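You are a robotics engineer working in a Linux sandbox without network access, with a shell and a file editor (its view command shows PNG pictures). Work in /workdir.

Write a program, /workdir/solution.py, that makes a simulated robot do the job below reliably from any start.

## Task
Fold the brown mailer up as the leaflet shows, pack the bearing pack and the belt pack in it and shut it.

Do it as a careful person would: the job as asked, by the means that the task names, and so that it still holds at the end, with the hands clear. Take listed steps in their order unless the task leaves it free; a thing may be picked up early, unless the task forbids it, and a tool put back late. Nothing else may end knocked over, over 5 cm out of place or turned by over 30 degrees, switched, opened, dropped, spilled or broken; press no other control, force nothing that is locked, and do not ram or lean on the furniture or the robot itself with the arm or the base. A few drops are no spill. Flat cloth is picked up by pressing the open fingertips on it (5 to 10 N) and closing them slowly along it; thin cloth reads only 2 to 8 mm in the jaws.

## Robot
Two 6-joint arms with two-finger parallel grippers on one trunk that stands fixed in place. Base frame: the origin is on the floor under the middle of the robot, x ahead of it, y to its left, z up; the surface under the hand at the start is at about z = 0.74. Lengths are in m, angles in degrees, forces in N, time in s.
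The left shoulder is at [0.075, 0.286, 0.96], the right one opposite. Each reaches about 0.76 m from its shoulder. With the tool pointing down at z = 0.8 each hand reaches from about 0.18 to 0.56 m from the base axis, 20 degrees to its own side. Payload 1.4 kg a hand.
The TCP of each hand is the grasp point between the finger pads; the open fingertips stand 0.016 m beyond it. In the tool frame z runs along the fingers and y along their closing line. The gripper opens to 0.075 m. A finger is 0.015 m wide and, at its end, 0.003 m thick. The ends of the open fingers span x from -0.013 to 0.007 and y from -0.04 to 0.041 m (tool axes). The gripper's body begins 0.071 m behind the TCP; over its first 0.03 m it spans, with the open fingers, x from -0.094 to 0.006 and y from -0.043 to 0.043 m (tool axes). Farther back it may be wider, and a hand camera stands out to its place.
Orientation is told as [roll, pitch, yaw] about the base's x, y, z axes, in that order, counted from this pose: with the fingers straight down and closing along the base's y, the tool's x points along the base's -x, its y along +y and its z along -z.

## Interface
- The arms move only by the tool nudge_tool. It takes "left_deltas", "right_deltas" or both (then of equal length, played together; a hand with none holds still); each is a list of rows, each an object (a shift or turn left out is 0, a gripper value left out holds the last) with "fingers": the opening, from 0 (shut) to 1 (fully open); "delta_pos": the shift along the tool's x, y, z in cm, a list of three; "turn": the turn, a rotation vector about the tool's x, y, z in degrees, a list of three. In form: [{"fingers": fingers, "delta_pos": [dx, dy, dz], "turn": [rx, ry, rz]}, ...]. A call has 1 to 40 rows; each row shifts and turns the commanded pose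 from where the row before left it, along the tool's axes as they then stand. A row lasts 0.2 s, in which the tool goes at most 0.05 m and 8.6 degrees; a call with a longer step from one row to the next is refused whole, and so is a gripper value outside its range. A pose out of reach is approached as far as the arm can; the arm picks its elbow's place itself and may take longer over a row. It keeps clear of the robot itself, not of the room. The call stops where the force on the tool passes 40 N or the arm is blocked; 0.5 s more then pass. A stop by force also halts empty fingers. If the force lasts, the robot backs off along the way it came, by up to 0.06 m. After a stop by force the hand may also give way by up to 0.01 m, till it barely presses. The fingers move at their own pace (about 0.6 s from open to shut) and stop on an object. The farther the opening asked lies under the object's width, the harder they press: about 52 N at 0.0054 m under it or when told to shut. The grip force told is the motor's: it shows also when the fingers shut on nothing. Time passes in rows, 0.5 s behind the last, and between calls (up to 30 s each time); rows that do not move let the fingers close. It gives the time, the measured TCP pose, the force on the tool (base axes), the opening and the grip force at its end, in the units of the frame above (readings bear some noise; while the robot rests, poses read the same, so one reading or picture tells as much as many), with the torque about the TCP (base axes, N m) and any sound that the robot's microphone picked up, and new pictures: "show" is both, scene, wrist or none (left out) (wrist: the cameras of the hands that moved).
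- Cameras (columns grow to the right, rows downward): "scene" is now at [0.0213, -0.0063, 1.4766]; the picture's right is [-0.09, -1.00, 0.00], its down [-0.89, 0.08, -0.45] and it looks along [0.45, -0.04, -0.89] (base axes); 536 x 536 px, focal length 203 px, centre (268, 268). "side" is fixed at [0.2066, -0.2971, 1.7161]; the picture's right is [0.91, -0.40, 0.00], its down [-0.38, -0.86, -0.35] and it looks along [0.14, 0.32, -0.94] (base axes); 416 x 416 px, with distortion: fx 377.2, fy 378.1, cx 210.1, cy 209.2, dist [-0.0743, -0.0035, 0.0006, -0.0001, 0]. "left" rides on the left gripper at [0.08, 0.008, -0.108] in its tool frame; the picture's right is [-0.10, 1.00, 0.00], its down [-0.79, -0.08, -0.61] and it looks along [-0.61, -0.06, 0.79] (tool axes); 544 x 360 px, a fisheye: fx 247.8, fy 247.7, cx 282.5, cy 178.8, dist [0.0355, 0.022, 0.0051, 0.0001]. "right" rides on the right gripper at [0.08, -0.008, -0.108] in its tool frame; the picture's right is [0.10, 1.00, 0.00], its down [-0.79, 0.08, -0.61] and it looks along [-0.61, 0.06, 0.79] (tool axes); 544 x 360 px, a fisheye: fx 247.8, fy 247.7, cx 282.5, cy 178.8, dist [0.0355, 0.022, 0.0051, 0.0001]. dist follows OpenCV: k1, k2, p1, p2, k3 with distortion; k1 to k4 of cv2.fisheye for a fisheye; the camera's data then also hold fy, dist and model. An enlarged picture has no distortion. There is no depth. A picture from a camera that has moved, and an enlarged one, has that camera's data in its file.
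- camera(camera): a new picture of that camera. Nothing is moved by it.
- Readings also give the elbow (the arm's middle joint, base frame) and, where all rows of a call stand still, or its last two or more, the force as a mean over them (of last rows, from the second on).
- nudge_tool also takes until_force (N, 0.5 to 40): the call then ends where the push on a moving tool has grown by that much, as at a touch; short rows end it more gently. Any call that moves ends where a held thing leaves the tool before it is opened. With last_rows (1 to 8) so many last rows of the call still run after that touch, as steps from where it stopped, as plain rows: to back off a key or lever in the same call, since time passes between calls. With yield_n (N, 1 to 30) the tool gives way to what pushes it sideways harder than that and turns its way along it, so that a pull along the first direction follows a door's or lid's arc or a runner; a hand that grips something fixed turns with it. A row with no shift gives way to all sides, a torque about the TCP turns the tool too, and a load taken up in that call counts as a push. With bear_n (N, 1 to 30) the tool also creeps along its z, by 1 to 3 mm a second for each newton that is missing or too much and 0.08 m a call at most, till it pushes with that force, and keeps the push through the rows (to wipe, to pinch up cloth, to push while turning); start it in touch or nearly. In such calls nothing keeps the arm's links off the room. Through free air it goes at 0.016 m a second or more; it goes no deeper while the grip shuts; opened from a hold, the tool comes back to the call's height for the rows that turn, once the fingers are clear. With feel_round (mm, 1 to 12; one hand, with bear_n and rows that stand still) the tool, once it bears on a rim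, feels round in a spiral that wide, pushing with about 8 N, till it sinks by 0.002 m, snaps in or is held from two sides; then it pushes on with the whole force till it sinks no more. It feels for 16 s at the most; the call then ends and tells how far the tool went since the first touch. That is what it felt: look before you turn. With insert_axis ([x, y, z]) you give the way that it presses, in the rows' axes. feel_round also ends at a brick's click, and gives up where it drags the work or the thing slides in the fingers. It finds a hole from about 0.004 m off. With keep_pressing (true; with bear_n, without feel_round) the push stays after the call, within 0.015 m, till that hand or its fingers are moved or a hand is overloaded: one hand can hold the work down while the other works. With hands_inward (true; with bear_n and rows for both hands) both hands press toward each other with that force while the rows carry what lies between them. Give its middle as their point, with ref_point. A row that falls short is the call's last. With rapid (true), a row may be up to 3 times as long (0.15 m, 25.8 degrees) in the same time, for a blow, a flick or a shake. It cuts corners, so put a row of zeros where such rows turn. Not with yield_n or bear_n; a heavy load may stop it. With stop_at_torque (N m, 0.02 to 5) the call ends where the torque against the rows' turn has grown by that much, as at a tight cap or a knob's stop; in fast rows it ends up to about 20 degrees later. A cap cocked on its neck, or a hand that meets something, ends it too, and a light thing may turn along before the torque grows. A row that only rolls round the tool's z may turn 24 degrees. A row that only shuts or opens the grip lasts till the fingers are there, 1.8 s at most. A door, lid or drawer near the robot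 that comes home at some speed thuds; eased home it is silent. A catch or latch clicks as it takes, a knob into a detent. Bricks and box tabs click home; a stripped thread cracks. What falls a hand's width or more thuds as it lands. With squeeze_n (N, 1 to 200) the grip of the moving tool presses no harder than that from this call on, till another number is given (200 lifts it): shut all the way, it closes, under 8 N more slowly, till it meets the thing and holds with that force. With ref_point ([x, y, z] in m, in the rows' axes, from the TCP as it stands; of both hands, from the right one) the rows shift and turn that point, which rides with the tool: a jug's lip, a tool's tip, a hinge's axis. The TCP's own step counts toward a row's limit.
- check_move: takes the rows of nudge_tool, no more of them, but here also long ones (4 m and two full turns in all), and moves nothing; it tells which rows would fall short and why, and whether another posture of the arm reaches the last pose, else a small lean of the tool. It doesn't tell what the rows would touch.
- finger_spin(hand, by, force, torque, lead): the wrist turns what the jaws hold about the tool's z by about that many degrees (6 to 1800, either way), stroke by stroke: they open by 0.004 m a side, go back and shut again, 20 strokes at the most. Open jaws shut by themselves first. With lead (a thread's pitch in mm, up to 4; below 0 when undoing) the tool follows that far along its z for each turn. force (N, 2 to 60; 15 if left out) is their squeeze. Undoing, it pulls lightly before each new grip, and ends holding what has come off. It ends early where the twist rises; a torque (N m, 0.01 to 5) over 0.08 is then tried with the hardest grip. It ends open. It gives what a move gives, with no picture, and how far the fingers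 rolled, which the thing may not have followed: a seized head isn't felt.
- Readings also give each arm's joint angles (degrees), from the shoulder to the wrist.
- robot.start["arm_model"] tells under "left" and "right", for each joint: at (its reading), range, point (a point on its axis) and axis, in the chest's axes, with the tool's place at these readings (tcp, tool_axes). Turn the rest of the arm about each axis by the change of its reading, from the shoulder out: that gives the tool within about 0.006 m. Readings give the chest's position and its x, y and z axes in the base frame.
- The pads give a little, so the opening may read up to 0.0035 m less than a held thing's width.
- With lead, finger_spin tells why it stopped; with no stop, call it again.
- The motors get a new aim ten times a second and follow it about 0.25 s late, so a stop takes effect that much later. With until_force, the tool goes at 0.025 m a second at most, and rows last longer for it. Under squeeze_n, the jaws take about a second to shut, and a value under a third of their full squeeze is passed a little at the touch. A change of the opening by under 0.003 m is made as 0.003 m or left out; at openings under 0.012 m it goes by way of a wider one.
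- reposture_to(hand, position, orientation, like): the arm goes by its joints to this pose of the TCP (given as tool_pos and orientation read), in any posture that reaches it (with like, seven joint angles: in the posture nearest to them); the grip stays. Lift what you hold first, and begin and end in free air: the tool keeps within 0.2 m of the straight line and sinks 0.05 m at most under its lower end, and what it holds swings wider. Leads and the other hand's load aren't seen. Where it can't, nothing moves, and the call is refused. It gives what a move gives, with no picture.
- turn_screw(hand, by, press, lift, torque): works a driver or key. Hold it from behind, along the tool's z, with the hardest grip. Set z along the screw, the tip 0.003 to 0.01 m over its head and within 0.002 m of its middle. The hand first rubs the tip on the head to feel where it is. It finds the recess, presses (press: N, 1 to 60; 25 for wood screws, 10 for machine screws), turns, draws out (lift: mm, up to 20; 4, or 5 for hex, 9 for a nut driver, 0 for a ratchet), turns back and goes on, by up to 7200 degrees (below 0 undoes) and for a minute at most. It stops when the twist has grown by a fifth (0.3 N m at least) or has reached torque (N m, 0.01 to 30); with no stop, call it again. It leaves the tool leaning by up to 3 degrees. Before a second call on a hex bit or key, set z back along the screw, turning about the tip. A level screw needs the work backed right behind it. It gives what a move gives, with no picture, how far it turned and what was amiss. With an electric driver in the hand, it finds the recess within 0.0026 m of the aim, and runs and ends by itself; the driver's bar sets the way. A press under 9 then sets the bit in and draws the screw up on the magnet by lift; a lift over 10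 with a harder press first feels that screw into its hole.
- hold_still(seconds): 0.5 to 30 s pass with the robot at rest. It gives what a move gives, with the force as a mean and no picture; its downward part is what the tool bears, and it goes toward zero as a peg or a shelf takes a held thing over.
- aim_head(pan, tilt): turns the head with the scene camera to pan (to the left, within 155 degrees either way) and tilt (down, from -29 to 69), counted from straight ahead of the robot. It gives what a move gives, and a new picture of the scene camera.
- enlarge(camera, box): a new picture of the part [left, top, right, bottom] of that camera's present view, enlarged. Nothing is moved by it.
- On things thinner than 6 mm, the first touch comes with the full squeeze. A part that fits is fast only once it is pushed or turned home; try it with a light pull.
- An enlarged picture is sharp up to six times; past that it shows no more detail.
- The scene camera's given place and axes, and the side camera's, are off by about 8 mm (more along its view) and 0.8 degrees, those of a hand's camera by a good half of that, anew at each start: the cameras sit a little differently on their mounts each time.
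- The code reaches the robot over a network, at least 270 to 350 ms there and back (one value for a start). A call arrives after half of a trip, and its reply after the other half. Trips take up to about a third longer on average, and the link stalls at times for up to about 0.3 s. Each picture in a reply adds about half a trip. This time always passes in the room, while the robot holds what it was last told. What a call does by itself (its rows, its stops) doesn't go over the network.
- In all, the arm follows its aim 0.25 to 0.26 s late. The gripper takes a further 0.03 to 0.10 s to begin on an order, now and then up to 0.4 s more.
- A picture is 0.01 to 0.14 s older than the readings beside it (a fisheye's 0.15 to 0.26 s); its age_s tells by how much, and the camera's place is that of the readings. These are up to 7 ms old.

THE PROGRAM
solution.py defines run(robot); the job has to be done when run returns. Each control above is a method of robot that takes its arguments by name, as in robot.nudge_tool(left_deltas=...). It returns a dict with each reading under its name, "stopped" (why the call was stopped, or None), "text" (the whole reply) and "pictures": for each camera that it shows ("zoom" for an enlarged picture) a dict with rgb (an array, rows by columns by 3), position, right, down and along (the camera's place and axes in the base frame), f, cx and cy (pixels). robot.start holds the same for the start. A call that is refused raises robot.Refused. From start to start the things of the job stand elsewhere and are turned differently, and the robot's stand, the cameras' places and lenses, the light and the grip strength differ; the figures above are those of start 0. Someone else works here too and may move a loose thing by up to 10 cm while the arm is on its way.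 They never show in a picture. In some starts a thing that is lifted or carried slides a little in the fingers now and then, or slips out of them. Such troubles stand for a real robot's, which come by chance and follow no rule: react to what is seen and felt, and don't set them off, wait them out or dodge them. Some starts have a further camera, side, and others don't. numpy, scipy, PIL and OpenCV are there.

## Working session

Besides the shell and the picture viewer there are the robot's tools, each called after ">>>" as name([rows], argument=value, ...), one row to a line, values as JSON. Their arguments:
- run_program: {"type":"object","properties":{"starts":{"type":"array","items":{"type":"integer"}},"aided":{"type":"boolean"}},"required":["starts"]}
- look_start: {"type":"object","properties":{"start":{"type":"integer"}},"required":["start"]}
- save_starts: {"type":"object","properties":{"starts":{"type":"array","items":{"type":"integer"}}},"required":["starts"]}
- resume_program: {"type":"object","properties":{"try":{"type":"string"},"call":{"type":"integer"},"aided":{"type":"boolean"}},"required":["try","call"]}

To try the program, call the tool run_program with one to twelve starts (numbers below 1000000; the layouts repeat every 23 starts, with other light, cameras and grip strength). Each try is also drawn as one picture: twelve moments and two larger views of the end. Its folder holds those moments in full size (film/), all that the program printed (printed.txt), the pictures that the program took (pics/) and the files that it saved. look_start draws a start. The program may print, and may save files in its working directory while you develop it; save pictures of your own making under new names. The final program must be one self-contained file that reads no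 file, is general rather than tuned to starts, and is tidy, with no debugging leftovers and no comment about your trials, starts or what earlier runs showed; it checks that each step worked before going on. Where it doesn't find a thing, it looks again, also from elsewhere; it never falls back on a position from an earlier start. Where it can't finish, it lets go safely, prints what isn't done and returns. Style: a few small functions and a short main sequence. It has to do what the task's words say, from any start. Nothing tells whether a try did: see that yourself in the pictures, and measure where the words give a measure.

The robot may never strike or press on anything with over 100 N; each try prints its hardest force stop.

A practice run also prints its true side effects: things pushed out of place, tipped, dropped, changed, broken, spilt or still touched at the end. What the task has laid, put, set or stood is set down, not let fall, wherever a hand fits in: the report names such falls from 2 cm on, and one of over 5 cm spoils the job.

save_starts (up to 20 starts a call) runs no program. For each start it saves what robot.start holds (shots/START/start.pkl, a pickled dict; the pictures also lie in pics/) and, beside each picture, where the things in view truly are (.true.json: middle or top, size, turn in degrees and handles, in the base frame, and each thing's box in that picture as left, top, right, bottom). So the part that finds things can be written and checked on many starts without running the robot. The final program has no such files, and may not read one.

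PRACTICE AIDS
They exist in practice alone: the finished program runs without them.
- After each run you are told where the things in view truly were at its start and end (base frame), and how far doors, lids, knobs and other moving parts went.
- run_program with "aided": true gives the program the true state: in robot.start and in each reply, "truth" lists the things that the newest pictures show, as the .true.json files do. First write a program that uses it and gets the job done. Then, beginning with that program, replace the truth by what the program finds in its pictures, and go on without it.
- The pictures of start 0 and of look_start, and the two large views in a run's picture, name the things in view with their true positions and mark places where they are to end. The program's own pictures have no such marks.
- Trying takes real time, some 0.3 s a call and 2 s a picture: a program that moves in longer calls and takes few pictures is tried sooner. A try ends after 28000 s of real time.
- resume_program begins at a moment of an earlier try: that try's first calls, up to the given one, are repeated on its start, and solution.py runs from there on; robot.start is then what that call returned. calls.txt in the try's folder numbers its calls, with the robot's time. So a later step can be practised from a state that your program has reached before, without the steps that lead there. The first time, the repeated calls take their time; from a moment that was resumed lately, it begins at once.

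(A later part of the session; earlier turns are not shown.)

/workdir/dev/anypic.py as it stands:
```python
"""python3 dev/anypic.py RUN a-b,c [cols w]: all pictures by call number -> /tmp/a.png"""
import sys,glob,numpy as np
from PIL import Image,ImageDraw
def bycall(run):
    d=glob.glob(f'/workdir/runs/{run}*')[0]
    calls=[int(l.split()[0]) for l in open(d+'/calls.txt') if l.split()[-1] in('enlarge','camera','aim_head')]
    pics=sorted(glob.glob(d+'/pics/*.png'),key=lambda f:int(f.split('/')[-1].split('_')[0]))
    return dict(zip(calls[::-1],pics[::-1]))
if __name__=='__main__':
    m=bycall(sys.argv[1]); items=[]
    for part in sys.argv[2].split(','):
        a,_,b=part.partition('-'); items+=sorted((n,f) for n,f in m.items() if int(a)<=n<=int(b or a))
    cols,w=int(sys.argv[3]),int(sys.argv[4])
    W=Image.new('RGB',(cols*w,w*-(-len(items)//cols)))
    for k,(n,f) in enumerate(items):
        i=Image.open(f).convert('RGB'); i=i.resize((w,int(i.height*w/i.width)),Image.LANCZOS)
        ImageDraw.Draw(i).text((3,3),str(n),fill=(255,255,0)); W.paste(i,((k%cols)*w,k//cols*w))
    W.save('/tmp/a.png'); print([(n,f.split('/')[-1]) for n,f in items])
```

>>> run_program(starts=[142,143,144,145,146,147], aided=false)

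```text
start 142: the program ran to its end; ended at 1064 s after 366 calls; force stops 0; side effects: none; picture: runs/104_start142/film.png
truly, at the start (base frame, m): brown mailer middle [0.427, -0.028, 0.741], turned -148.0 degrees; bearing pack middle [0.457, 0.254, 0.748], turned 90.0 degrees; brown mailer inside top [0.43, -0.032, 0.743], turned -148.0 degrees; belt pack middle [0.4, -0.311, 0.748], turned -91.0 degrees; silicone sock middle [0.273, 0.498, 0.75], turned -90.0 degrees; brown mailer right back ear middle [0.379, -0.154, 0.741], turned to 0.0 degrees (shut 90.0, open 0.0); brown mailer right lid wing middle [0.431, -0.218, 0.741], turned to 0.0 degrees (shut 90.0, open 0.0); brown mailer right wall top middle [0.301, -0.108, 0.741], turned to 0.0 degrees (shut 90.0, open 0.0); brown mailer right inner wall middle [0.274, -0.125, 0.741], turned to 0.0 degrees (shut 90.0, open 0.0); brown mailer right outer wall middle [0.328, -0.091, 0.741], turned to -0.0 degrees (shut 90.0, open 0.0); brown mailer lid middle [0.514, -0.165, 0.741], turned to -0.0 degrees (shut 90.0, open 0.0); brown mailer back wall middle [0.471, -0.097, 0.741], turned to -0.0 degrees (shut 90.0, open 0.0); scrap tray middle [0.513, 0.368, 0.751], turned -90.0 degrees; brown mailer tuck flap middle [0.554, -0.229, 0.741], turned to -0.0 degrees (shut 90.0, open 0.0); brown mailer right front ear middle [0.293, -0.018, 0.741], turned to -0.0 degrees (shut 90.0, open 0.0); brown mailer left lid wing middle [0.597, -0.113, 0.741], turned to 0.0 degrees (shut 90.0, open 0.0)
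truly, at the end (base frame, m): brown mailer middle [0.376, 0.073, 0.741], turned -92.0 degrees; bearing pack middle [0.38, 0.103, 0.751], turned 177.0 degrees; brown mailer inside top [0.38, 0.073, 0.743], turned -92.0 degrees; belt pack middle [0.374, 0.045, 0.751], turned -1.0 degrees; brown mailer left wall top middle [0.379, 0.158, 0.8], turned to 82.6 degrees (shut 90.0, open 0.0); brown mailer left front ear middle [0.349, 0.159, 0.769], turned to 89.5 degrees (shut 90.0, open 0.0); brown mailer left outer wall middle [0.379, 0.161, 0.771], turned to 89.6 degrees (shut 90.0, open 0.0); brown mailer left inner wall middle [0.379, 0.154, 0.772], turned to 96.6 degrees (shut 90.0, open 0.0); brown mailer left lid wing middle [0.38, 0.145, 0.777], turned to 103.3 degrees (shut 90.0, open 0.0); silicone sock middle [0.273, 0.498, 0.75], turned -90.0 degrees; brown mailer left back ear middle [0.408, 0.157, 0.769], turned to 89.5 degrees (shut 90.0, open 0.0); brown mailer front wall middle [0.323, 0.075, 0.77], turned to 89.1 degrees (shut 90.0, open 0.0); brown mailer tuck flap middle [0.326, 0.075, 0.769], turned to 88.2 degrees (shut 90.0, open 0.0); brown mailer lid middle [0.376, 0.073, 0.797], turned to 91.3 degrees (shut 90.0, open 0.0); brown mailer back wall middle [0.428, 0.071, 0.771], turned to 91.3 degrees (shut 90.0, open 0.0); brown mailer right wall top middle [0.372, -0.012, 0.8], turned to 81.8 degrees (shut 90.0, open 0.0)
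truly, parts that move: brown mailer right back ear turns from 90 (shut) to 0 (open) degrees: 0 at the start, -32.6 to 164.2 on the way, 89.5 at the end; brown mailer right lid wing turns from 90 (shut) to 0 (open) degrees: 0 at the start, -0.1 to 172 on the way, 103.2 at the end; brown mailer right wall top turns from 90 (shut) to 0 (open) degrees: 0 at the start, 0 to 98.1 on the way, 81.8 at the end; brown mailer right inner wall turns from 90 (shut) to 0 (open) degrees: 0 at the start, 0 to 107.8 on the way, 97.4 at the end; brown mailer right outer wall turns from 90 (shut) to 0 (open) degrees: -0 at the start, -0 to 90 on the way, 89.6 at the end; brown mailer lid turns from 90 (shut) to 0 (open) degrees: -0 at the start, -12.5 to 91.3 on the way, 91.3 at the end; brown mailer back wall turns from 90 (shut) to 0 (open) degrees: -0 at the start, -0 to 150.8 on the way, 91.3 at the end; brown mailer tuck flap turns from 90 (shut) to 0 (open) degrees: -0 at the start, -0.8 to 115.8 on the way, 88.2 at the end
The mailer is folded, packed and shut.

start 143: the program ran to its end; ended at 1161 s after 428 calls; force stops 0; side effects: none; picture: runs/104_start143/film.png
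truly, at the start (base frame, m): brown mailer middle [0.385, -0.031, 0.741], turned -153.0 degrees; bearing pack middle [0.26, 0.203, 0.748], turned 159.0 degrees; brown mailer inside top [0.386, -0.034, 0.743], turned -153.0 degrees; belt pack middle [0.399, -0.426, 0.748], turned 91.0 degrees; brown mailer right lid wing middle [0.371, -0.219, 0.741], turned to 0.0 degrees (shut 90.0, open 0.0); brown mailer right back ear middle [0.325, -0.151, 0.741], turned to 0.0 degrees (shut 90.0, open 0.0); brown mailer lid middle [0.458, -0.175, 0.741], turned to -0.0 degrees (shut 90.0, open 0.0); brown mailer back wall middle [0.422, -0.103, 0.741], turned to -0.0 degrees (shut 90.0, open 0.0); brown mailer right outer wall middle [0.28, -0.084, 0.741], turned to -0.0 degrees (shut 90.0, open 0.0); brown mailer right wall top middle [0.251, -0.099, 0.741], turned to 0.0 degrees (shut 90.0, open 0.0); brown mailer right inner wall middle [0.223, -0.113, 0.741], turned to 0.0 degrees (shut 90.0, open 0.0); brown mailer tuck flap middle [0.492, -0.242, 0.741], turned to -0.0 degrees (shut 90.0, open 0.0); brown mailer right front ear middle [0.252, -0.008, 0.741], turned to -0.0 degrees (shut 90.0, open 0.0); brown mailer front wall middle [0.348, 0.042, 0.741], turned to 0.0 degrees (shut 90.0, open 0.0); brown mailer left lid wing middle [0.546, -0.13, 0.741], turned to 0.0 degrees (shut 90.0, open 0.0); brown mailer left back ear middle [0.517, -0.053, 0.741], turned to 0.0 degrees (shut 90.0, open 0.0)
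truly, at the end (base frame, m): brown mailer middle [0.387, 0.061, 0.741], turned -82.0 degrees; bearing pack middle [0.385, 0.095, 0.751], turned -172.0 degrees; brown mailer inside top [0.391, 0.062, 0.743], turned -82.0 degrees; belt pack middle [0.391, 0.035, 0.751], turned -172.0 degrees; silicone sock middle [0.273, 0.448, 0.75], turned -90.0 degrees; brown mailer left wall top middle [0.375, 0.146, 0.8], turned to 81.4 degrees (shut 90.0, open 0.0); brown mailer left front ear middle [0.345, 0.141, 0.769], turned to 89.5 degrees (shut 90.0, open 0.0); brown mailer left outer wall middle [0.375, 0.149, 0.771], turned to 89.6 degrees (shut 90.0, open 0.0); brown mailer left inner wall middle [0.376, 0.142, 0.772], turned to 97.8 degrees (shut 90.0, open 0.0); brown mailer left lid wing middle [0.378, 0.133, 0.777], turned to 103.3 degrees (shut 90.0, open 0.0); brown mailer left back ear middle [0.404, 0.15, 0.769], turned to 89.5 degrees (shut 90.0, open 0.0); brown mailer front wall middle [0.334, 0.054, 0.77], turned to 89.2 degrees (shut 90.0, open 0.0); brown mailer tuck flap middle [0.337, 0.054, 0.769], turned to 88.1 degrees (shut 90.0, open 0.0); brown mailer lid middle [0.387, 0.061, 0.797], turned to 91.4 degrees (shut 90.0, open 0.0); scrap tray middle [0.513, 0.318, 0.751], turned -90.0 degrees; brown mailer right front ear middle [0.369, -0.027, 0.769], turned to 89.5 degrees (shut 90.0, open 0.0)
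truly, parts that move: brown mailer right lid wing turns from 90 (shut) to 0 (open) degrees: 0 at the start, -0.4 to 172 on the way, 103.3 at the end; brown mailer right back ear turns from 90 (shut) to 0 (open) degrees: 0 at the start, -31.1 to 159.1 on the way, 89.5 at the end; brown mailer lid turns from 90 (shut) to 0 (open) degrees: -0 at the start, -10.6 to 91.4 on the way, 91.4 at the end; brown mailer back wall turns from 90 (shut) to 0 (open) degrees: -0 at the start, -0 to 150.3 on the way, 91.2 at the end; brown mailer right outer wall turns from 90 (shut) to 0 (open) degrees: -0 at the start, -0.4 to 90.4 on the way, 89.6 at the end; brown mailer right wall top turns from 90 (shut) to 0 (open) degrees: 0 at the start, -0.1 to 96.9 on the way, 82.1 at the end; brown mailer right inner wall turns from 90 (shut) to 0 (open) degrees: 0 at the start, 0 to 108.6 on the way, 97.1 at the end; brown mailer tuck flap turns from 90 (shut) to 0 (open) degrees: -0 at the start, -3 to 109.3 on the way, 88.1 at the end
belt pack: the result is not as it should be
belt pack: the belt pack is not in the hand
belt pack: the belt pack is not in the hand
The mailer is folded, packed and shut.

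start 144: the program ran to its end; ended at 1061 s after 370 calls; force stops 0; side effects: none; picture: runs/104_start144/film.png
truly, at the start (base frame, m): brown mailer middle [0.454, -0.144, 0.741], turned -96.0 degrees; bearing pack middle [0.413, 0.298, 0.748], turned -4.0 degrees; brown mailer inside top [0.458, -0.144, 0.743], turned -96.0 degrees; belt pack middle [0.5, -0.41, 0.748], turned 45.0 degrees; silicone sock middle [0.373, 0.448, 0.75], turned -90.0 degrees; brown mailer right front ear middle [0.362, -0.242, 0.741], turned to -0.0 degrees (shut 90.0, open 0.0); brown mailer right wall top middle [0.437, -0.293, 0.741], turned to 0.0 degrees (shut 90.0, open 0.0); brown mailer right outer wall middle [0.441, -0.26, 0.741], turned to -0.0 degrees (shut 90.0, open 0.0); brown mailer right inner wall middle [0.434, -0.324, 0.741], turned to 0.0 degrees (shut 90.0, open 0.0); brown mailer front wall middle [0.373, -0.135, 0.741], turned to 0.0 degrees (shut 90.0, open 0.0); brown mailer right back ear middle [0.522, -0.26, 0.741], turned to 0.0 degrees (shut 90.0, open 0.0); brown mailer back wall middle [0.535, -0.153, 0.741], turned to -0.0 degrees (shut 90.0, open 0.0); brown mailer left front ear middle [0.386, -0.027, 0.741], turned to -0.0 degrees (shut 90.0, open 0.0); brown mailer right lid wing middle [0.604, -0.259, 0.741], turned to 0.0 degrees (shut 90.0, open 0.0); scrap tray middle [0.613, 0.318, 0.751], turned -90.0 degrees; brown mailer left outer wall middle [0.467, -0.027, 0.741], turned to -0.0 degrees (shut 90.0, open 0.0)
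truly, at the end (base frame, m): brown mailer middle [0.413, -0.055, 0.741], turned -86.0 degrees; bearing pack middle [0.415, -0.027, 0.751], turned 4.0 degrees; brown mailer inside top [0.417, -0.055, 0.743], turned -86.0 degrees; belt pack middle [0.419, -0.087, 0.751], turned 4.0 degrees; brown mailer right front ear middle [0.389, -0.142, 0.769], turned to 89.5 degrees (shut 90.0, open 0.0); brown mailer right wall top middle [0.419, -0.14, 0.8], turned to 83.2 degrees (shut 90.0, open 0.0); silicone sock middle [0.373, 0.448, 0.75], turned -90.0 degrees; brown mailer right outer wall middle [0.419, -0.144, 0.771], turned to 89.6 degrees (shut 90.0, open 0.0); brown mailer right inner wall middle [0.418, -0.136, 0.772], turned to 96.0 degrees (shut 90.0, open 0.0); brown mailer right lid wing middle [0.419, -0.127, 0.777], turned to 103.3 degrees (shut 90.0, open 0.0); brown mailer front wall middle [0.36, -0.059, 0.77], turned to 89.1 degrees (shut 90.0, open 0.0); brown mailer tuck flap middle [0.363, -0.058, 0.769], turned to 88.2 degrees (shut 90.0, open 0.0); brown mailer lid middle [0.413, -0.055, 0.797], turned to 91.3 degrees (shut 90.0, open 0.0); brown mailer left wall top middle [0.407, 0.03, 0.8], turned to 80.5 degrees (shut 90.0, open 0.0); brown mailer left front ear middle [0.378, 0.028, 0.769], turned to 89.5 degrees (shut 90.0, open 0.0); brown mailer left outer wall middle [0.407, 0.033, 0.771], turned to 89.6 degrees (shut 90.0, open 0.0)
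truly, parts that move: brown mailer right front ear turns from 90 (shut) to 0 (open) degrees: -0 at the start, -27.8 to 166.3 on the way, 89.5 at the end; brown mailer right wall top turns from 90 (shut) to 0 (open) degrees: 0 at the start, 0 to 98 on the way, 83.2 at the end; brown mailer right outer wall turns from 90 (shut) to 0 (open) degrees: -0 at the start, -0 to 90 on the way, 89.6 at the end; brown mailer right inner wall turns from 90 (shut) to 0 (open) degrees: 0 at the start, 0 to 107.4 on the way, 96 at the end; brown mailer front wall turns from 90 (shut) to 0 (open) degrees: 0 at the start, 0 to 147.6 on the way, 89.1 at the end; brown mailer right back ear turns from 90 (shut) to 0 (open) degrees: 0 at the start, -27.7 to 167.9 on the way, 89.5 at the end; brown mailer back wall turns from 90 (shut) to 0 (open) degrees: -0 at the start, -0 to 149 on the way, 91.3 at the end; brown mailer left front ear turns from 90 (shut) to 0 (open) degrees: -0 at the start, -27.8 to 165.1 on the way, 89.5 at the end
The mailer is folded, packed and shut.

start 145: the program ran to its end; ended at 1301 s after 452 calls; force stops 0; side effects: none; picture: runs/104_start145/film.png
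truly, at the start (base frame, m): brown mailer middle [0.447, -0.163, 0.741], turned 14.0 degrees; bearing pack middle [0.36, 0.166, 0.748], turned -154.0 degrees; brown mailer inside top [0.446, -0.159, 0.743], turned 14.0 degrees; belt pack middle [0.377, -0.353, 0.748], turned 61.0 degrees; brown mailer left wall top middle [0.302, -0.2, 0.741], turned to 0.0 degrees (shut 90.0, open 0.0); brown mailer left outer wall middle [0.333, -0.192, 0.741], turned to -0.0 degrees (shut 90.0, open 0.0); brown mailer left front ear middle [0.362, -0.267, 0.741], turned to -0.0 degrees (shut 90.0, open 0.0); brown mailer left inner wall middle [0.271, -0.207, 0.741], turned to 0.0 degrees (shut 90.0, open 0.0); brown mailer left lid wing middle [0.312, -0.03, 0.741], turned to 0.0 degrees (shut 90.0, open 0.0); brown mailer left back ear middle [0.323, -0.112, 0.741], turned to 0.0 degrees (shut 90.0, open 0.0); brown mailer tuck flap middle [0.389, 0.067, 0.741], turned to -0.0 degrees (shut 90.0, open 0.0); brown mailer lid middle [0.408, -0.006, 0.741], turned to -0.0 degrees (shut 90.0, open 0.0); brown mailer front wall middle [0.467, -0.242, 0.741], turned to 0.0 degrees (shut 90.0, open 0.0); brown mailer back wall middle [0.427, -0.084, 0.741], turned to -0.0 degrees (shut 90.0, open 0.0); brown mailer right lid wing middle [0.503, 0.018, 0.741], turned to 0.0 degrees (shut 90.0, open 0.0); brown mailer right front ear middle [0.571, -0.214, 0.741], turned to -0.0 degrees (shut 90.0, open 0.0)
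truly, at the end (base frame, m): brown mailer middle [0.345, -0.08, 0.741], turned -68.0 degrees; bearing pack middle [0.342, -0.045, 0.751], turned -156.0 degrees; brown mailer inside top [0.349, -0.078, 0.743], turned -68.0 degrees; belt pack middle [0.356, -0.113, 0.751], turned 24.0 degrees; brown mailer tuck flap middle [0.293, -0.101, 0.856], turned to 43.1 degrees (shut 90.0, open 0.0); brown mailer right lid wing middle [0.37, -0.147, 0.813], turned to 103.0 degrees (shut 90.0, open 0.0); brown mailer right front ear middle [0.35, -0.169, 0.769], turned to 89.5 degrees (shut 90.0, open 0.0); brown mailer right wall top middle [0.377, -0.159, 0.8], turned to 83.1 degrees (shut 90.0, open 0.0); silicone sock middle [0.323, 0.448, 0.75], turned -90.0 degrees; brown mailer right outer wall middle [0.378, -0.162, 0.771], turned to 89.6 degrees (shut 90.0, open 0.0); brown mailer right inner wall middle [0.376, -0.155, 0.772], turned to 96.1 degrees (shut 90.0, open 0.0); brown mailer front wall middle [0.297, -0.099, 0.77], turned to 90.7 degrees (shut 90.0, open 0.0); brown mailer lid middle [0.354, -0.076, 0.829], turned to 52.8 degrees (shut 90.0, open 0.0); brown mailer right back ear middle [0.404, -0.148, 0.769], turned to 89.5 degrees (shut 90.0, open 0.0); brown mailer left lid wing middle [0.316, -0.013, 0.813], turned to 102.9 degrees (shut 90.0, open 0.0); brown mailer back wall middle [0.393, -0.06, 0.771], turned to 91.3 degrees (shut 90.0, open 0.0)
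truly, parts that move: brown mailer left wall top turns from 90 (shut) to 0 (open) degrees: 0 at the start, -0.7 to 98.2 on the way, 81.2 at the end; brown mailer left outer wall turns from 90 (shut) to 0 (open) degrees: -0 at the start, -0.1 to 90.4 on the way, 89.6 at the end; brown mailer left front ear turns from 90 (shut) to 0 (open) degrees: -0 at the start, -30.8 to 165 on the way, 89.5 at the end; brown mailer left inner wall turns from 90 (shut) to 0 (open) degrees: 0 at the start, 0 to 111.1 on the way, 98 at the end; brown mailer left lid wing turns from 90 (shut) to 0 (open) degrees: 0 at the start, 0 to 172 on the way, 102.9 at the end; brown mailer left back ear turns from 90 (shut) to 0 (open) degrees: 0 at the start, -32 to 162.2 on the way, 89.5 at the end; brown mailer tuck flap turns from 90 (shut) to 0 (open) degrees: -0 at the start, -1 to 86.3 on the way, 43.1 at the end; brown mailer lid turns from 90 (shut) to 0 (open) degrees: -0 at the start, -9.1 to 86.6 on the way, 52.8 at the end
shut the lid: the result is not as it should be
shut the lid: the result is not as it should be
shut the lid: the result is not as it should be
shut the lid: the result is not as it should be
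shut the lid: the result is not as it should be
Stopped: it did not work in five attempts.  Not done: shut the lid.

start 146: the program ran to its end; ended at 1337 s after 471 calls; force stops 0; side effects: none; picture: runs/104_start146/film.png
truly, at the start (base frame, m): brown mailer middle [0.375, -0.084, 0.741], turned -139.0 degrees; bearing pack middle [0.406, 0.165, 0.748], turned -35.0 degrees; brown mailer inside top [0.377, -0.087, 0.743], turned -139.0 degrees; belt pack middle [0.375, -0.39, 0.748], turned 88.0 degrees; brown mailer right back ear middle [0.345, -0.215, 0.741], turned to 0.0 degrees (shut 90.0, open 0.0); brown mailer right lid wing middle [0.406, -0.271, 0.741], turned to 0.0 degrees (shut 90.0, open 0.0); brown mailer right outer wall middle [0.286, -0.161, 0.741], turned to -0.0 degrees (shut 90.0, open 0.0); brown mailer right wall top middle [0.261, -0.182, 0.741], turned to 0.0 degrees (shut 90.0, open 0.0); brown mailer front wall middle [0.322, -0.023, 0.741], turned to 0.0 degrees (shut 90.0, open 0.0); brown mailer lid middle [0.48, -0.207, 0.741], turned to -0.0 degrees (shut 90.0, open 0.0); brown mailer back wall middle [0.428, -0.146, 0.741], turned to -0.0 degrees (shut 90.0, open 0.0); brown mailer right inner wall middle [0.237, -0.203, 0.741], turned to 0.0 degrees (shut 90.0, open 0.0); brown mailer left front ear middle [0.404, 0.047, 0.741], turned to -0.0 degrees (shut 90.0, open 0.0); brown mailer right front ear middle [0.241, -0.094, 0.741], turned to -0.0 degrees (shut 90.0, open 0.0); brown mailer tuck flap middle [0.53, -0.264, 0.741], turned to -0.0 degrees (shut 90.0, open 0.0); brown mailer left outer wall middle [0.464, -0.007, 0.741], turned to -0.0 degrees (shut 90.0, open 0.0)
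truly, at the end (base frame, m): brown mailer middle [0.283, -0.04, 0.741], turned -88.0 degrees; bearing pack middle [0.294, -0.006, 0.751], turned 0.0 degrees; brown mailer inside top [0.287, -0.04, 0.743], turned -88.0 degrees; belt pack middle [0.285, -0.072, 0.751], turned -178.0 degrees; brown mailer right wall top middle [0.285, -0.125, 0.8], turned to 79.5 degrees (shut 90.0, open 0.0); brown mailer right lid wing middle [0.283, -0.112, 0.814], turned to 103.0 degrees (shut 90.0, open 0.0); silicone sock middle [0.273, 0.448, 0.75], turned -90.0 degrees; brown mailer right front ear middle [0.256, -0.126, 0.769], turned to 89.5 degrees (shut 90.0, open 0.0); brown mailer right outer wall middle [0.285, -0.128, 0.771], turned to 89.6 degrees (shut 90.0, open 0.0); brown mailer right inner wall middle [0.285, -0.121, 0.772], turned to 99.7 degrees (shut 90.0, open 0.0); brown mailer right back ear middle [0.314, -0.124, 0.769], turned to 89.5 degrees (shut 90.0, open 0.0); brown mailer tuck flap middle [0.228, -0.041, 0.862], turned to 34.5 degrees (shut 90.0, open 0.0); brown mailer lid middle [0.294, -0.04, 0.83], turned to 51.6 degrees (shut 90.0, open 0.0); brown mailer left wall top middle [0.281, 0.045, 0.8], turned to 81.0 degrees (shut 90.0, open 0.0); brown mailer left lid wing middle [0.279, 0.032, 0.814], turned to 103.0 degrees (shut 90.0, open 0.0); brown mailer left outer wall middle [0.281, 0.049, 0.771], turned to 89.6 degrees (shut 90.0, open 0.0)
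truly, parts that move: brown mailer right back ear turns from 90 (shut) to 0 (open) degrees: 0 at the start, -31.1 to 166.7 on the way, 89.5 at the end; brown mailer right lid wing turns from 90 (shut) to 0 (open) degrees: 0 at the start, 0 to 172 on the way, 103 at the end; brown mailer right outer wall turns from 90 (shut) to 0 (open) degrees: -0 at the start, -0.4 to 90.4 on the way, 89.6 at the end; brown mailer right wall top turns from 90 (shut) to 0 (open) degrees: 0 at the start, 0 to 80.6 on the way, 79.5 at the end; brown mailer front wall turns from 90 (shut) to 0 (open) degrees: 0 at the start, 0 to 148.7 on the way, 90.7 at the end; brown mailer lid turns from 90 (shut) to 0 (open) degrees: -0 at the start, -14.5 to 86.8 on the way, 51.6 at the end; brown mailer back wall turns from 90 (shut) to 0 (open) degrees: -0 at the start, -1.1 to 150.3 on the way, 91.1 at the end; brown mailer right inner wall turns from 90 (shut) to 0 (open) degrees: 0 at the start, 0 to 117.2 on the way, 99.7 at the end
crease the lid: a move was cut short: stopped in row 10 (left hand): the arm was blocked (hand on something outside); the commanded pose is now the measured one
roll a side wall in: the result is not as it should be
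shut the lid: the result is not as it should be
shut the lid: the result is not as it should be
shut the lid: the result is not as it should be
shut the lid: the left hand cannot reach its work
shut the lid: the left hand cannot reach its work
Stopped: it did not work in five attempts.  Not done: shut the lid.

start 147: the program ran to its end; ended at 1034 s after 364 calls; force stops 0; side effects: none; picture: runs/104_start147/film.png
truly, at the start (base frame, m): brown mailer middle [0.417, -0.083, 0.741], turned -117.0 degrees; bearing pack middle [0.398, 0.228, 0.748], turned 30.0 degrees; brown mailer inside top [0.42, -0.085, 0.743], turned -117.0 degrees; belt pack middle [0.336, -0.34, 0.748], turned -109.0 degrees; brown mailer left front ear middle [0.394, 0.05, 0.741], turned to -0.0 degrees (shut 90.0, open 0.0); brown mailer front wall middle [0.344, -0.046, 0.741], turned to 0.0 degrees (shut 90.0, open 0.0); brown mailer left outer wall middle [0.47, 0.022, 0.741], turned to -0.0 degrees (shut 90.0, open 0.0); brown mailer left wall top middle [0.485, 0.051, 0.741], turned to 0.0 degrees (shut 90.0, open 0.0); brown mailer left inner wall middle [0.499, 0.079, 0.741], turned to 0.0 degrees (shut 90.0, open 0.0); brown mailer right inner wall middle [0.334, -0.244, 0.741], turned to 0.0 degrees (shut 90.0, open 0.0); brown mailer right wall top middle [0.348, -0.216, 0.741], turned to 0.0 degrees (shut 90.0, open 0.0); brown mailer right outer wall middle [0.363, -0.187, 0.741], turned to -0.0 degrees (shut 90.0, open 0.0); brown mailer right front ear middle [0.296, -0.142, 0.741], turned to -0.0 degrees (shut 90.0, open 0.0); brown mailer right back ear middle [0.439, -0.215, 0.741], turned to 0.0 degrees (shut 90.0, open 0.0); brown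 mailer left back ear middle [0.537, -0.023, 0.741], turned to 0.0 degrees (shut 90.0, open 0.0); brown mailer back wall middle [0.489, -0.12, 0.741], turned to -0.0 degrees (shut 90.0, open 0.0)
truly, at the end (base frame, m): brown mailer middle [0.414, -0.048, 0.741], turned -85.0 degrees; bearing pack middle [0.418, -0.014, 0.751], turned 5.0 degrees; brown mailer inside top [0.418, -0.048, 0.743], turned -85.0 degrees; belt pack middle [0.413, -0.075, 0.751], turned 5.0 degrees; silicone sock middle [0.323, 0.448, 0.75], turned -90.0 degrees; brown mailer right front ear middle [0.391, -0.136, 0.769], turned to 89.5 degrees (shut 90.0, open 0.0); brown mailer right wall top middle [0.421, -0.133, 0.8], turned to 82.3 degrees (shut 90.0, open 0.0); brown mailer right outer wall middle [0.421, -0.137, 0.771], turned to 89.6 degrees (shut 90.0, open 0.0); brown mailer right inner wall middle [0.421, -0.129, 0.772], turned to 97.0 degrees (shut 90.0, open 0.0); brown mailer right lid wing middle [0.421, -0.12, 0.777], turned to 103.3 degrees (shut 90.0, open 0.0); brown mailer right back ear middle [0.45, -0.131, 0.769], turned to 89.5 degrees (shut 90.0, open 0.0); brown mailer front wall middle [0.361, -0.053, 0.77], turned to 89.1 degrees (shut 90.0, open 0.0); brown mailer tuck flap middle [0.364, -0.052, 0.769], turned to 88.3 degrees (shut 90.0, open 0.0); brown mailer lid middle [0.414, -0.048, 0.797], turned to 91.3 degrees (shut 90.0, open 0.0); brown mailer left wall top middle [0.407, 0.037, 0.8], turned to 83.1 degrees (shut 90.0, open 0.0); brown mailer left front ear middle [0.377, 0.034, 0.769], turned to 89.5 degrees (shut 90.0, open 0.0)
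truly, parts that move: brown mailer left front ear turns from 90 (shut) to 0 (open) degrees: -0 at the start, -33 to 164.7 on the way, 89.5 at the end; brown mailer front wall turns from 90 (shut) to 0 (open) degrees: 0 at the start, 0 to 149.3 on the way, 89.1 at the end; brown mailer left outer wall turns from 90 (shut) to 0 (open) degrees: -0 at the start, -0 to 90.4 on the way, 89.6 at the end; brown mailer left wall top turns from 90 (shut) to 0 (open) degrees: 0 at the start, -0.6 to 99.4 on the way, 83.1 at the end; brown mailer left inner wall turns from 90 (shut) to 0 (open) degrees: 0 at the start, 0 to 108.6 on the way, 96.1 at the end; brown mailer right inner wall turns from 90 (shut) to 0 (open) degrees: 0 at the start, 0 to 110.4 on the way, 97 at the end; brown mailer right wall top turns from 90 (shut) to 0 (open) degrees: 0 at the start, 0 to 97.8 on the way, 82.3 at the end; brown mailer right outer wall turns from 90 (shut) to 0 (open) degrees: -0 at the start, -0.2 to 90 on the way, 89.6 at the end
The mailer is folded, packed and shut.
```

```bash
cd /workdir; cmp solution.py runs/104_start147/solution.py && echo same; tail -85 runs/104_start145/calls.txt | awk '{printf "%s%s ",$1,substr($4,1,1)}'; echo; python3 dev/anypic.py 104_start145 355-452 6 260; cp /tmp/a.png /tmp/a145.png; tail -75 runs/104_start146/calls.txt | awk '{printf "%s%s ",$1,substr($4,1,1)}'; echo; python3 dev/anypic.py 104_start146 385-471 6 260
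```

```text
same
368n 369n 370n 371n 372n 373n 374n 375n 376n 377n 378n 379e 380n 381n 382e 383n 384n 385n 386n 387n 388n 389n 390n 391n 392e 393e 394e 395n 396n 397e 398n 399n 400n 401n 402n 403n 404n 405n 406e 407e 408e 409n 410n 411e 412n 413n 414n 415n 416n 417n 418n 419n 420e 421e 422e 423n 424n 425e 426n 427n 428n 429n 430n 431n 432n 433n 434e 435e 436e 437n 438n 439e 440n 441n 442n 443n 444n 445n 446n 447n 448e 449e 450e 451r 452r 
[(355, '407_zoom.png'), (379, '433_zoom.png'), (382, '436_zoom.png'), (392, '446_zoom.png'), (393, '447_zoom.png'), (394, '448_zoom.png'), (397, '452_zoom.png'), (406, '461_zoom.png'), (407, '462_zoom.png'), (408, '463_zoom.png'), (411, '466_zoom.png'), (420, '476_zoom.png'), (421, '477_zoom.png'), (422, '478_zoom.png'), (425, '481_zoom.png'), (434, '491_zoom.png'), (435, '492_zoom.png'), (436, '493_zoom.png'), (439, '496_zoom.png'), (448, '505_zoom.png'), (449, '506_zoom.png'), (450, '507_zoom.png')]
397n 398n 399n 400n 401n 402n 403n 404n 405n 406n 407n 408n 409e 410n 411n 412e 413n 414n 415n 416n 417n 418n 419n 420n 421e 422e 423e 424n 425n 426e 427n 428n 429n 430n 431n 432n 433n 434n 435e 436e 437e 438n 439n 440e 441n 442n 443n 444n 445n 446n 447n 448n 449e 450e 451e 452n 453n 454e 455n 456n 457n 458r 459r 460e 461n 462n 463e 464n 465n 466n 467r 468r 469e 470r 471r 
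[(385, '439_zoom.png'), (409, '465_zoom.png'), (412, '468_zoom.png'), (421, '477_zoom.png'), (422, '478_zoom.png'), (423, '479_zoom.png'), (426, '482_zoom.png'), (435, '492_zoom.png'), (436, '493_zoom.png'), (437, '494_zoom.png'), (440, '497_zoom.png'), (449, '507_zoom.png'), (450, '508_zoom.png'), (451, '509_zoom.png'), (454, '512_zoom.png'), (460, '518_zoom.png'), (463, '521_zoom.png'), (469, '527_zoom.png')]
```

View /tmp/a145.png

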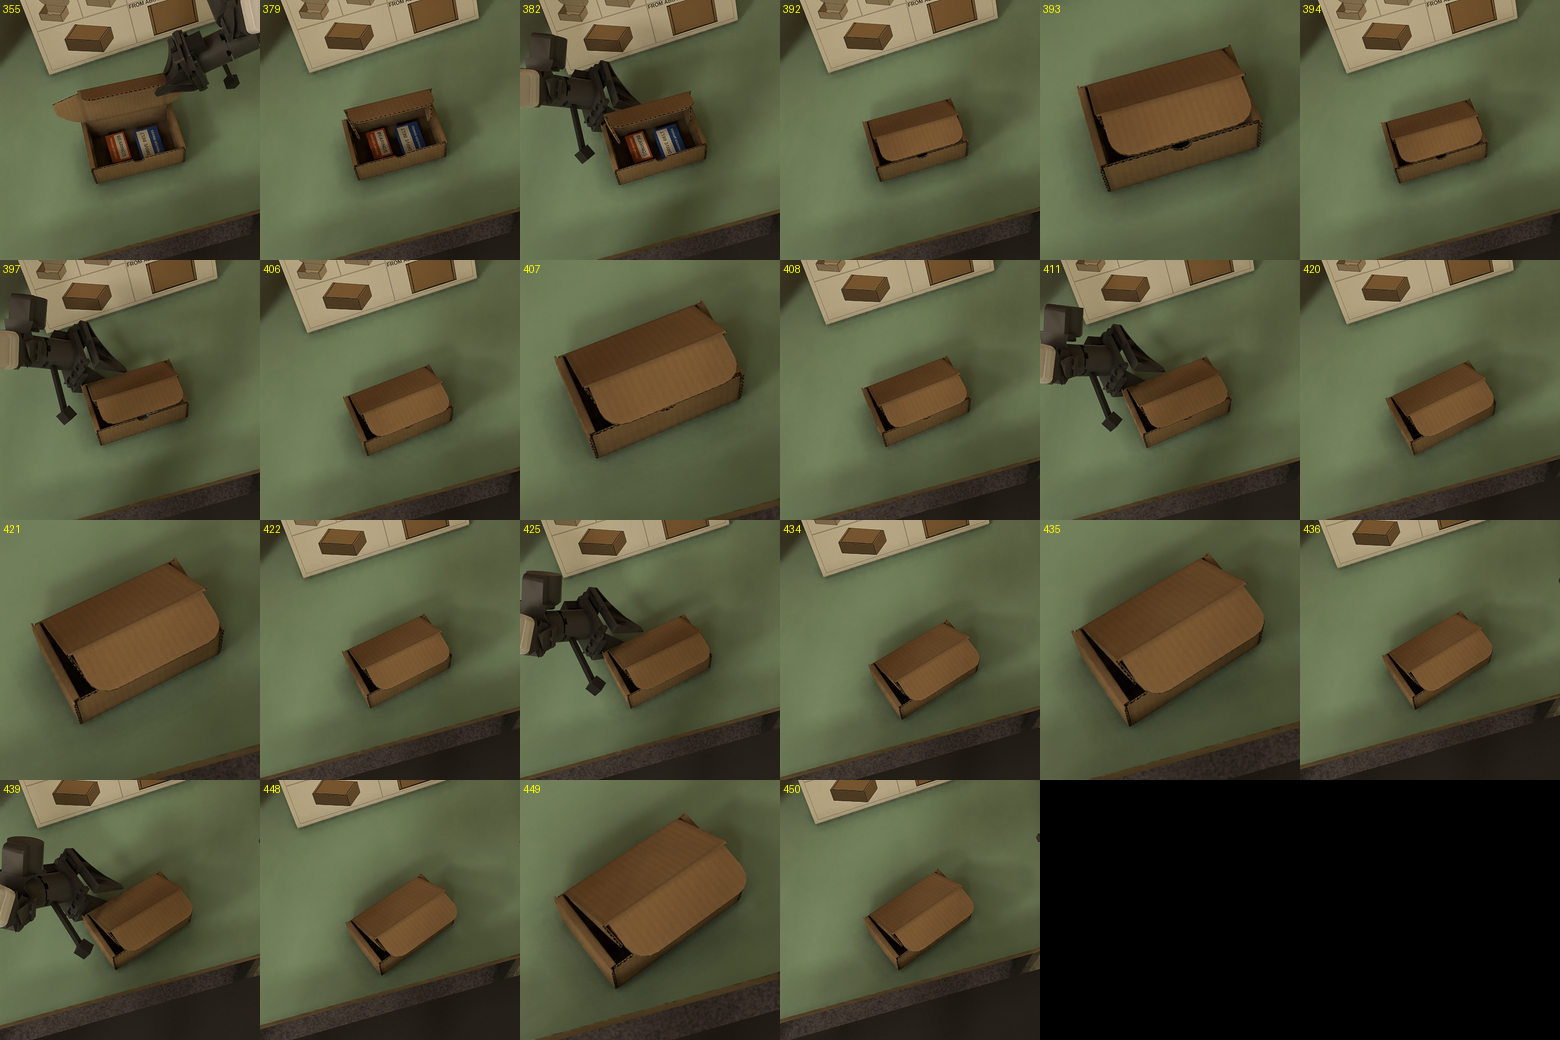

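View /tmp/a.png

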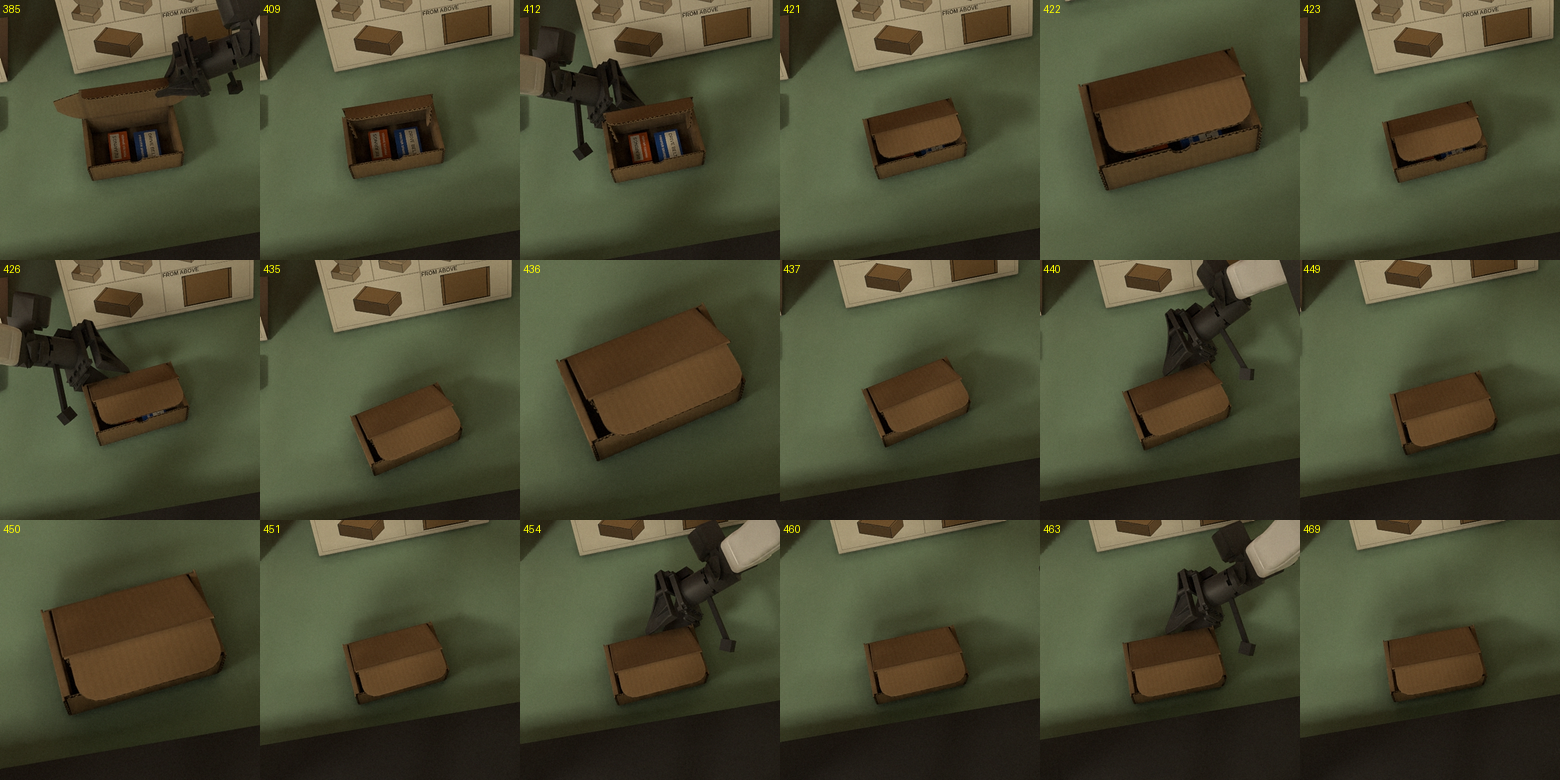

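```bash
cd /workdir; cmp solution.py runs/104_start147/solution.py && echo "same as last run"; grep -nE "\bopen\(|pickle|truth|imread|np\.load|\.save\(|TODO|start [0-9]" solution.py; grep -n "^import\|^from\|print(" solution.py; wc -l solution.py
```

```text
same as last run
6:import copy
7:import re
8:from collections import namedtuple
9:from contextlib import suppress
11:import cv2
12:import numpy as np
13:from scipy.ndimage import map_coordinates
14:from scipy.optimize import least_squares
15:from scipy.spatial.transform import Rotation
941:def footprint(box):
973:    rooms = np.min([room_for(cell, centres + turns * point) for point in footprint(box)], 0)
1081:    free = (np.min([room_for(cell, centres + turns * point) for point in footprint(box)], 0) > 16) & (table.depth(centres) > 45)
1905:            print(f'{job.name}: the result is not as it should be')
1907:            print(f'{job.name}: {trouble}')
1920:        print('The mailer is folded, packed and shut.')
1923:        print(f'Stopped: {trouble}.  Not done: {"; ".join(job.name for job in jobs)}.')
1923 solution.py
```

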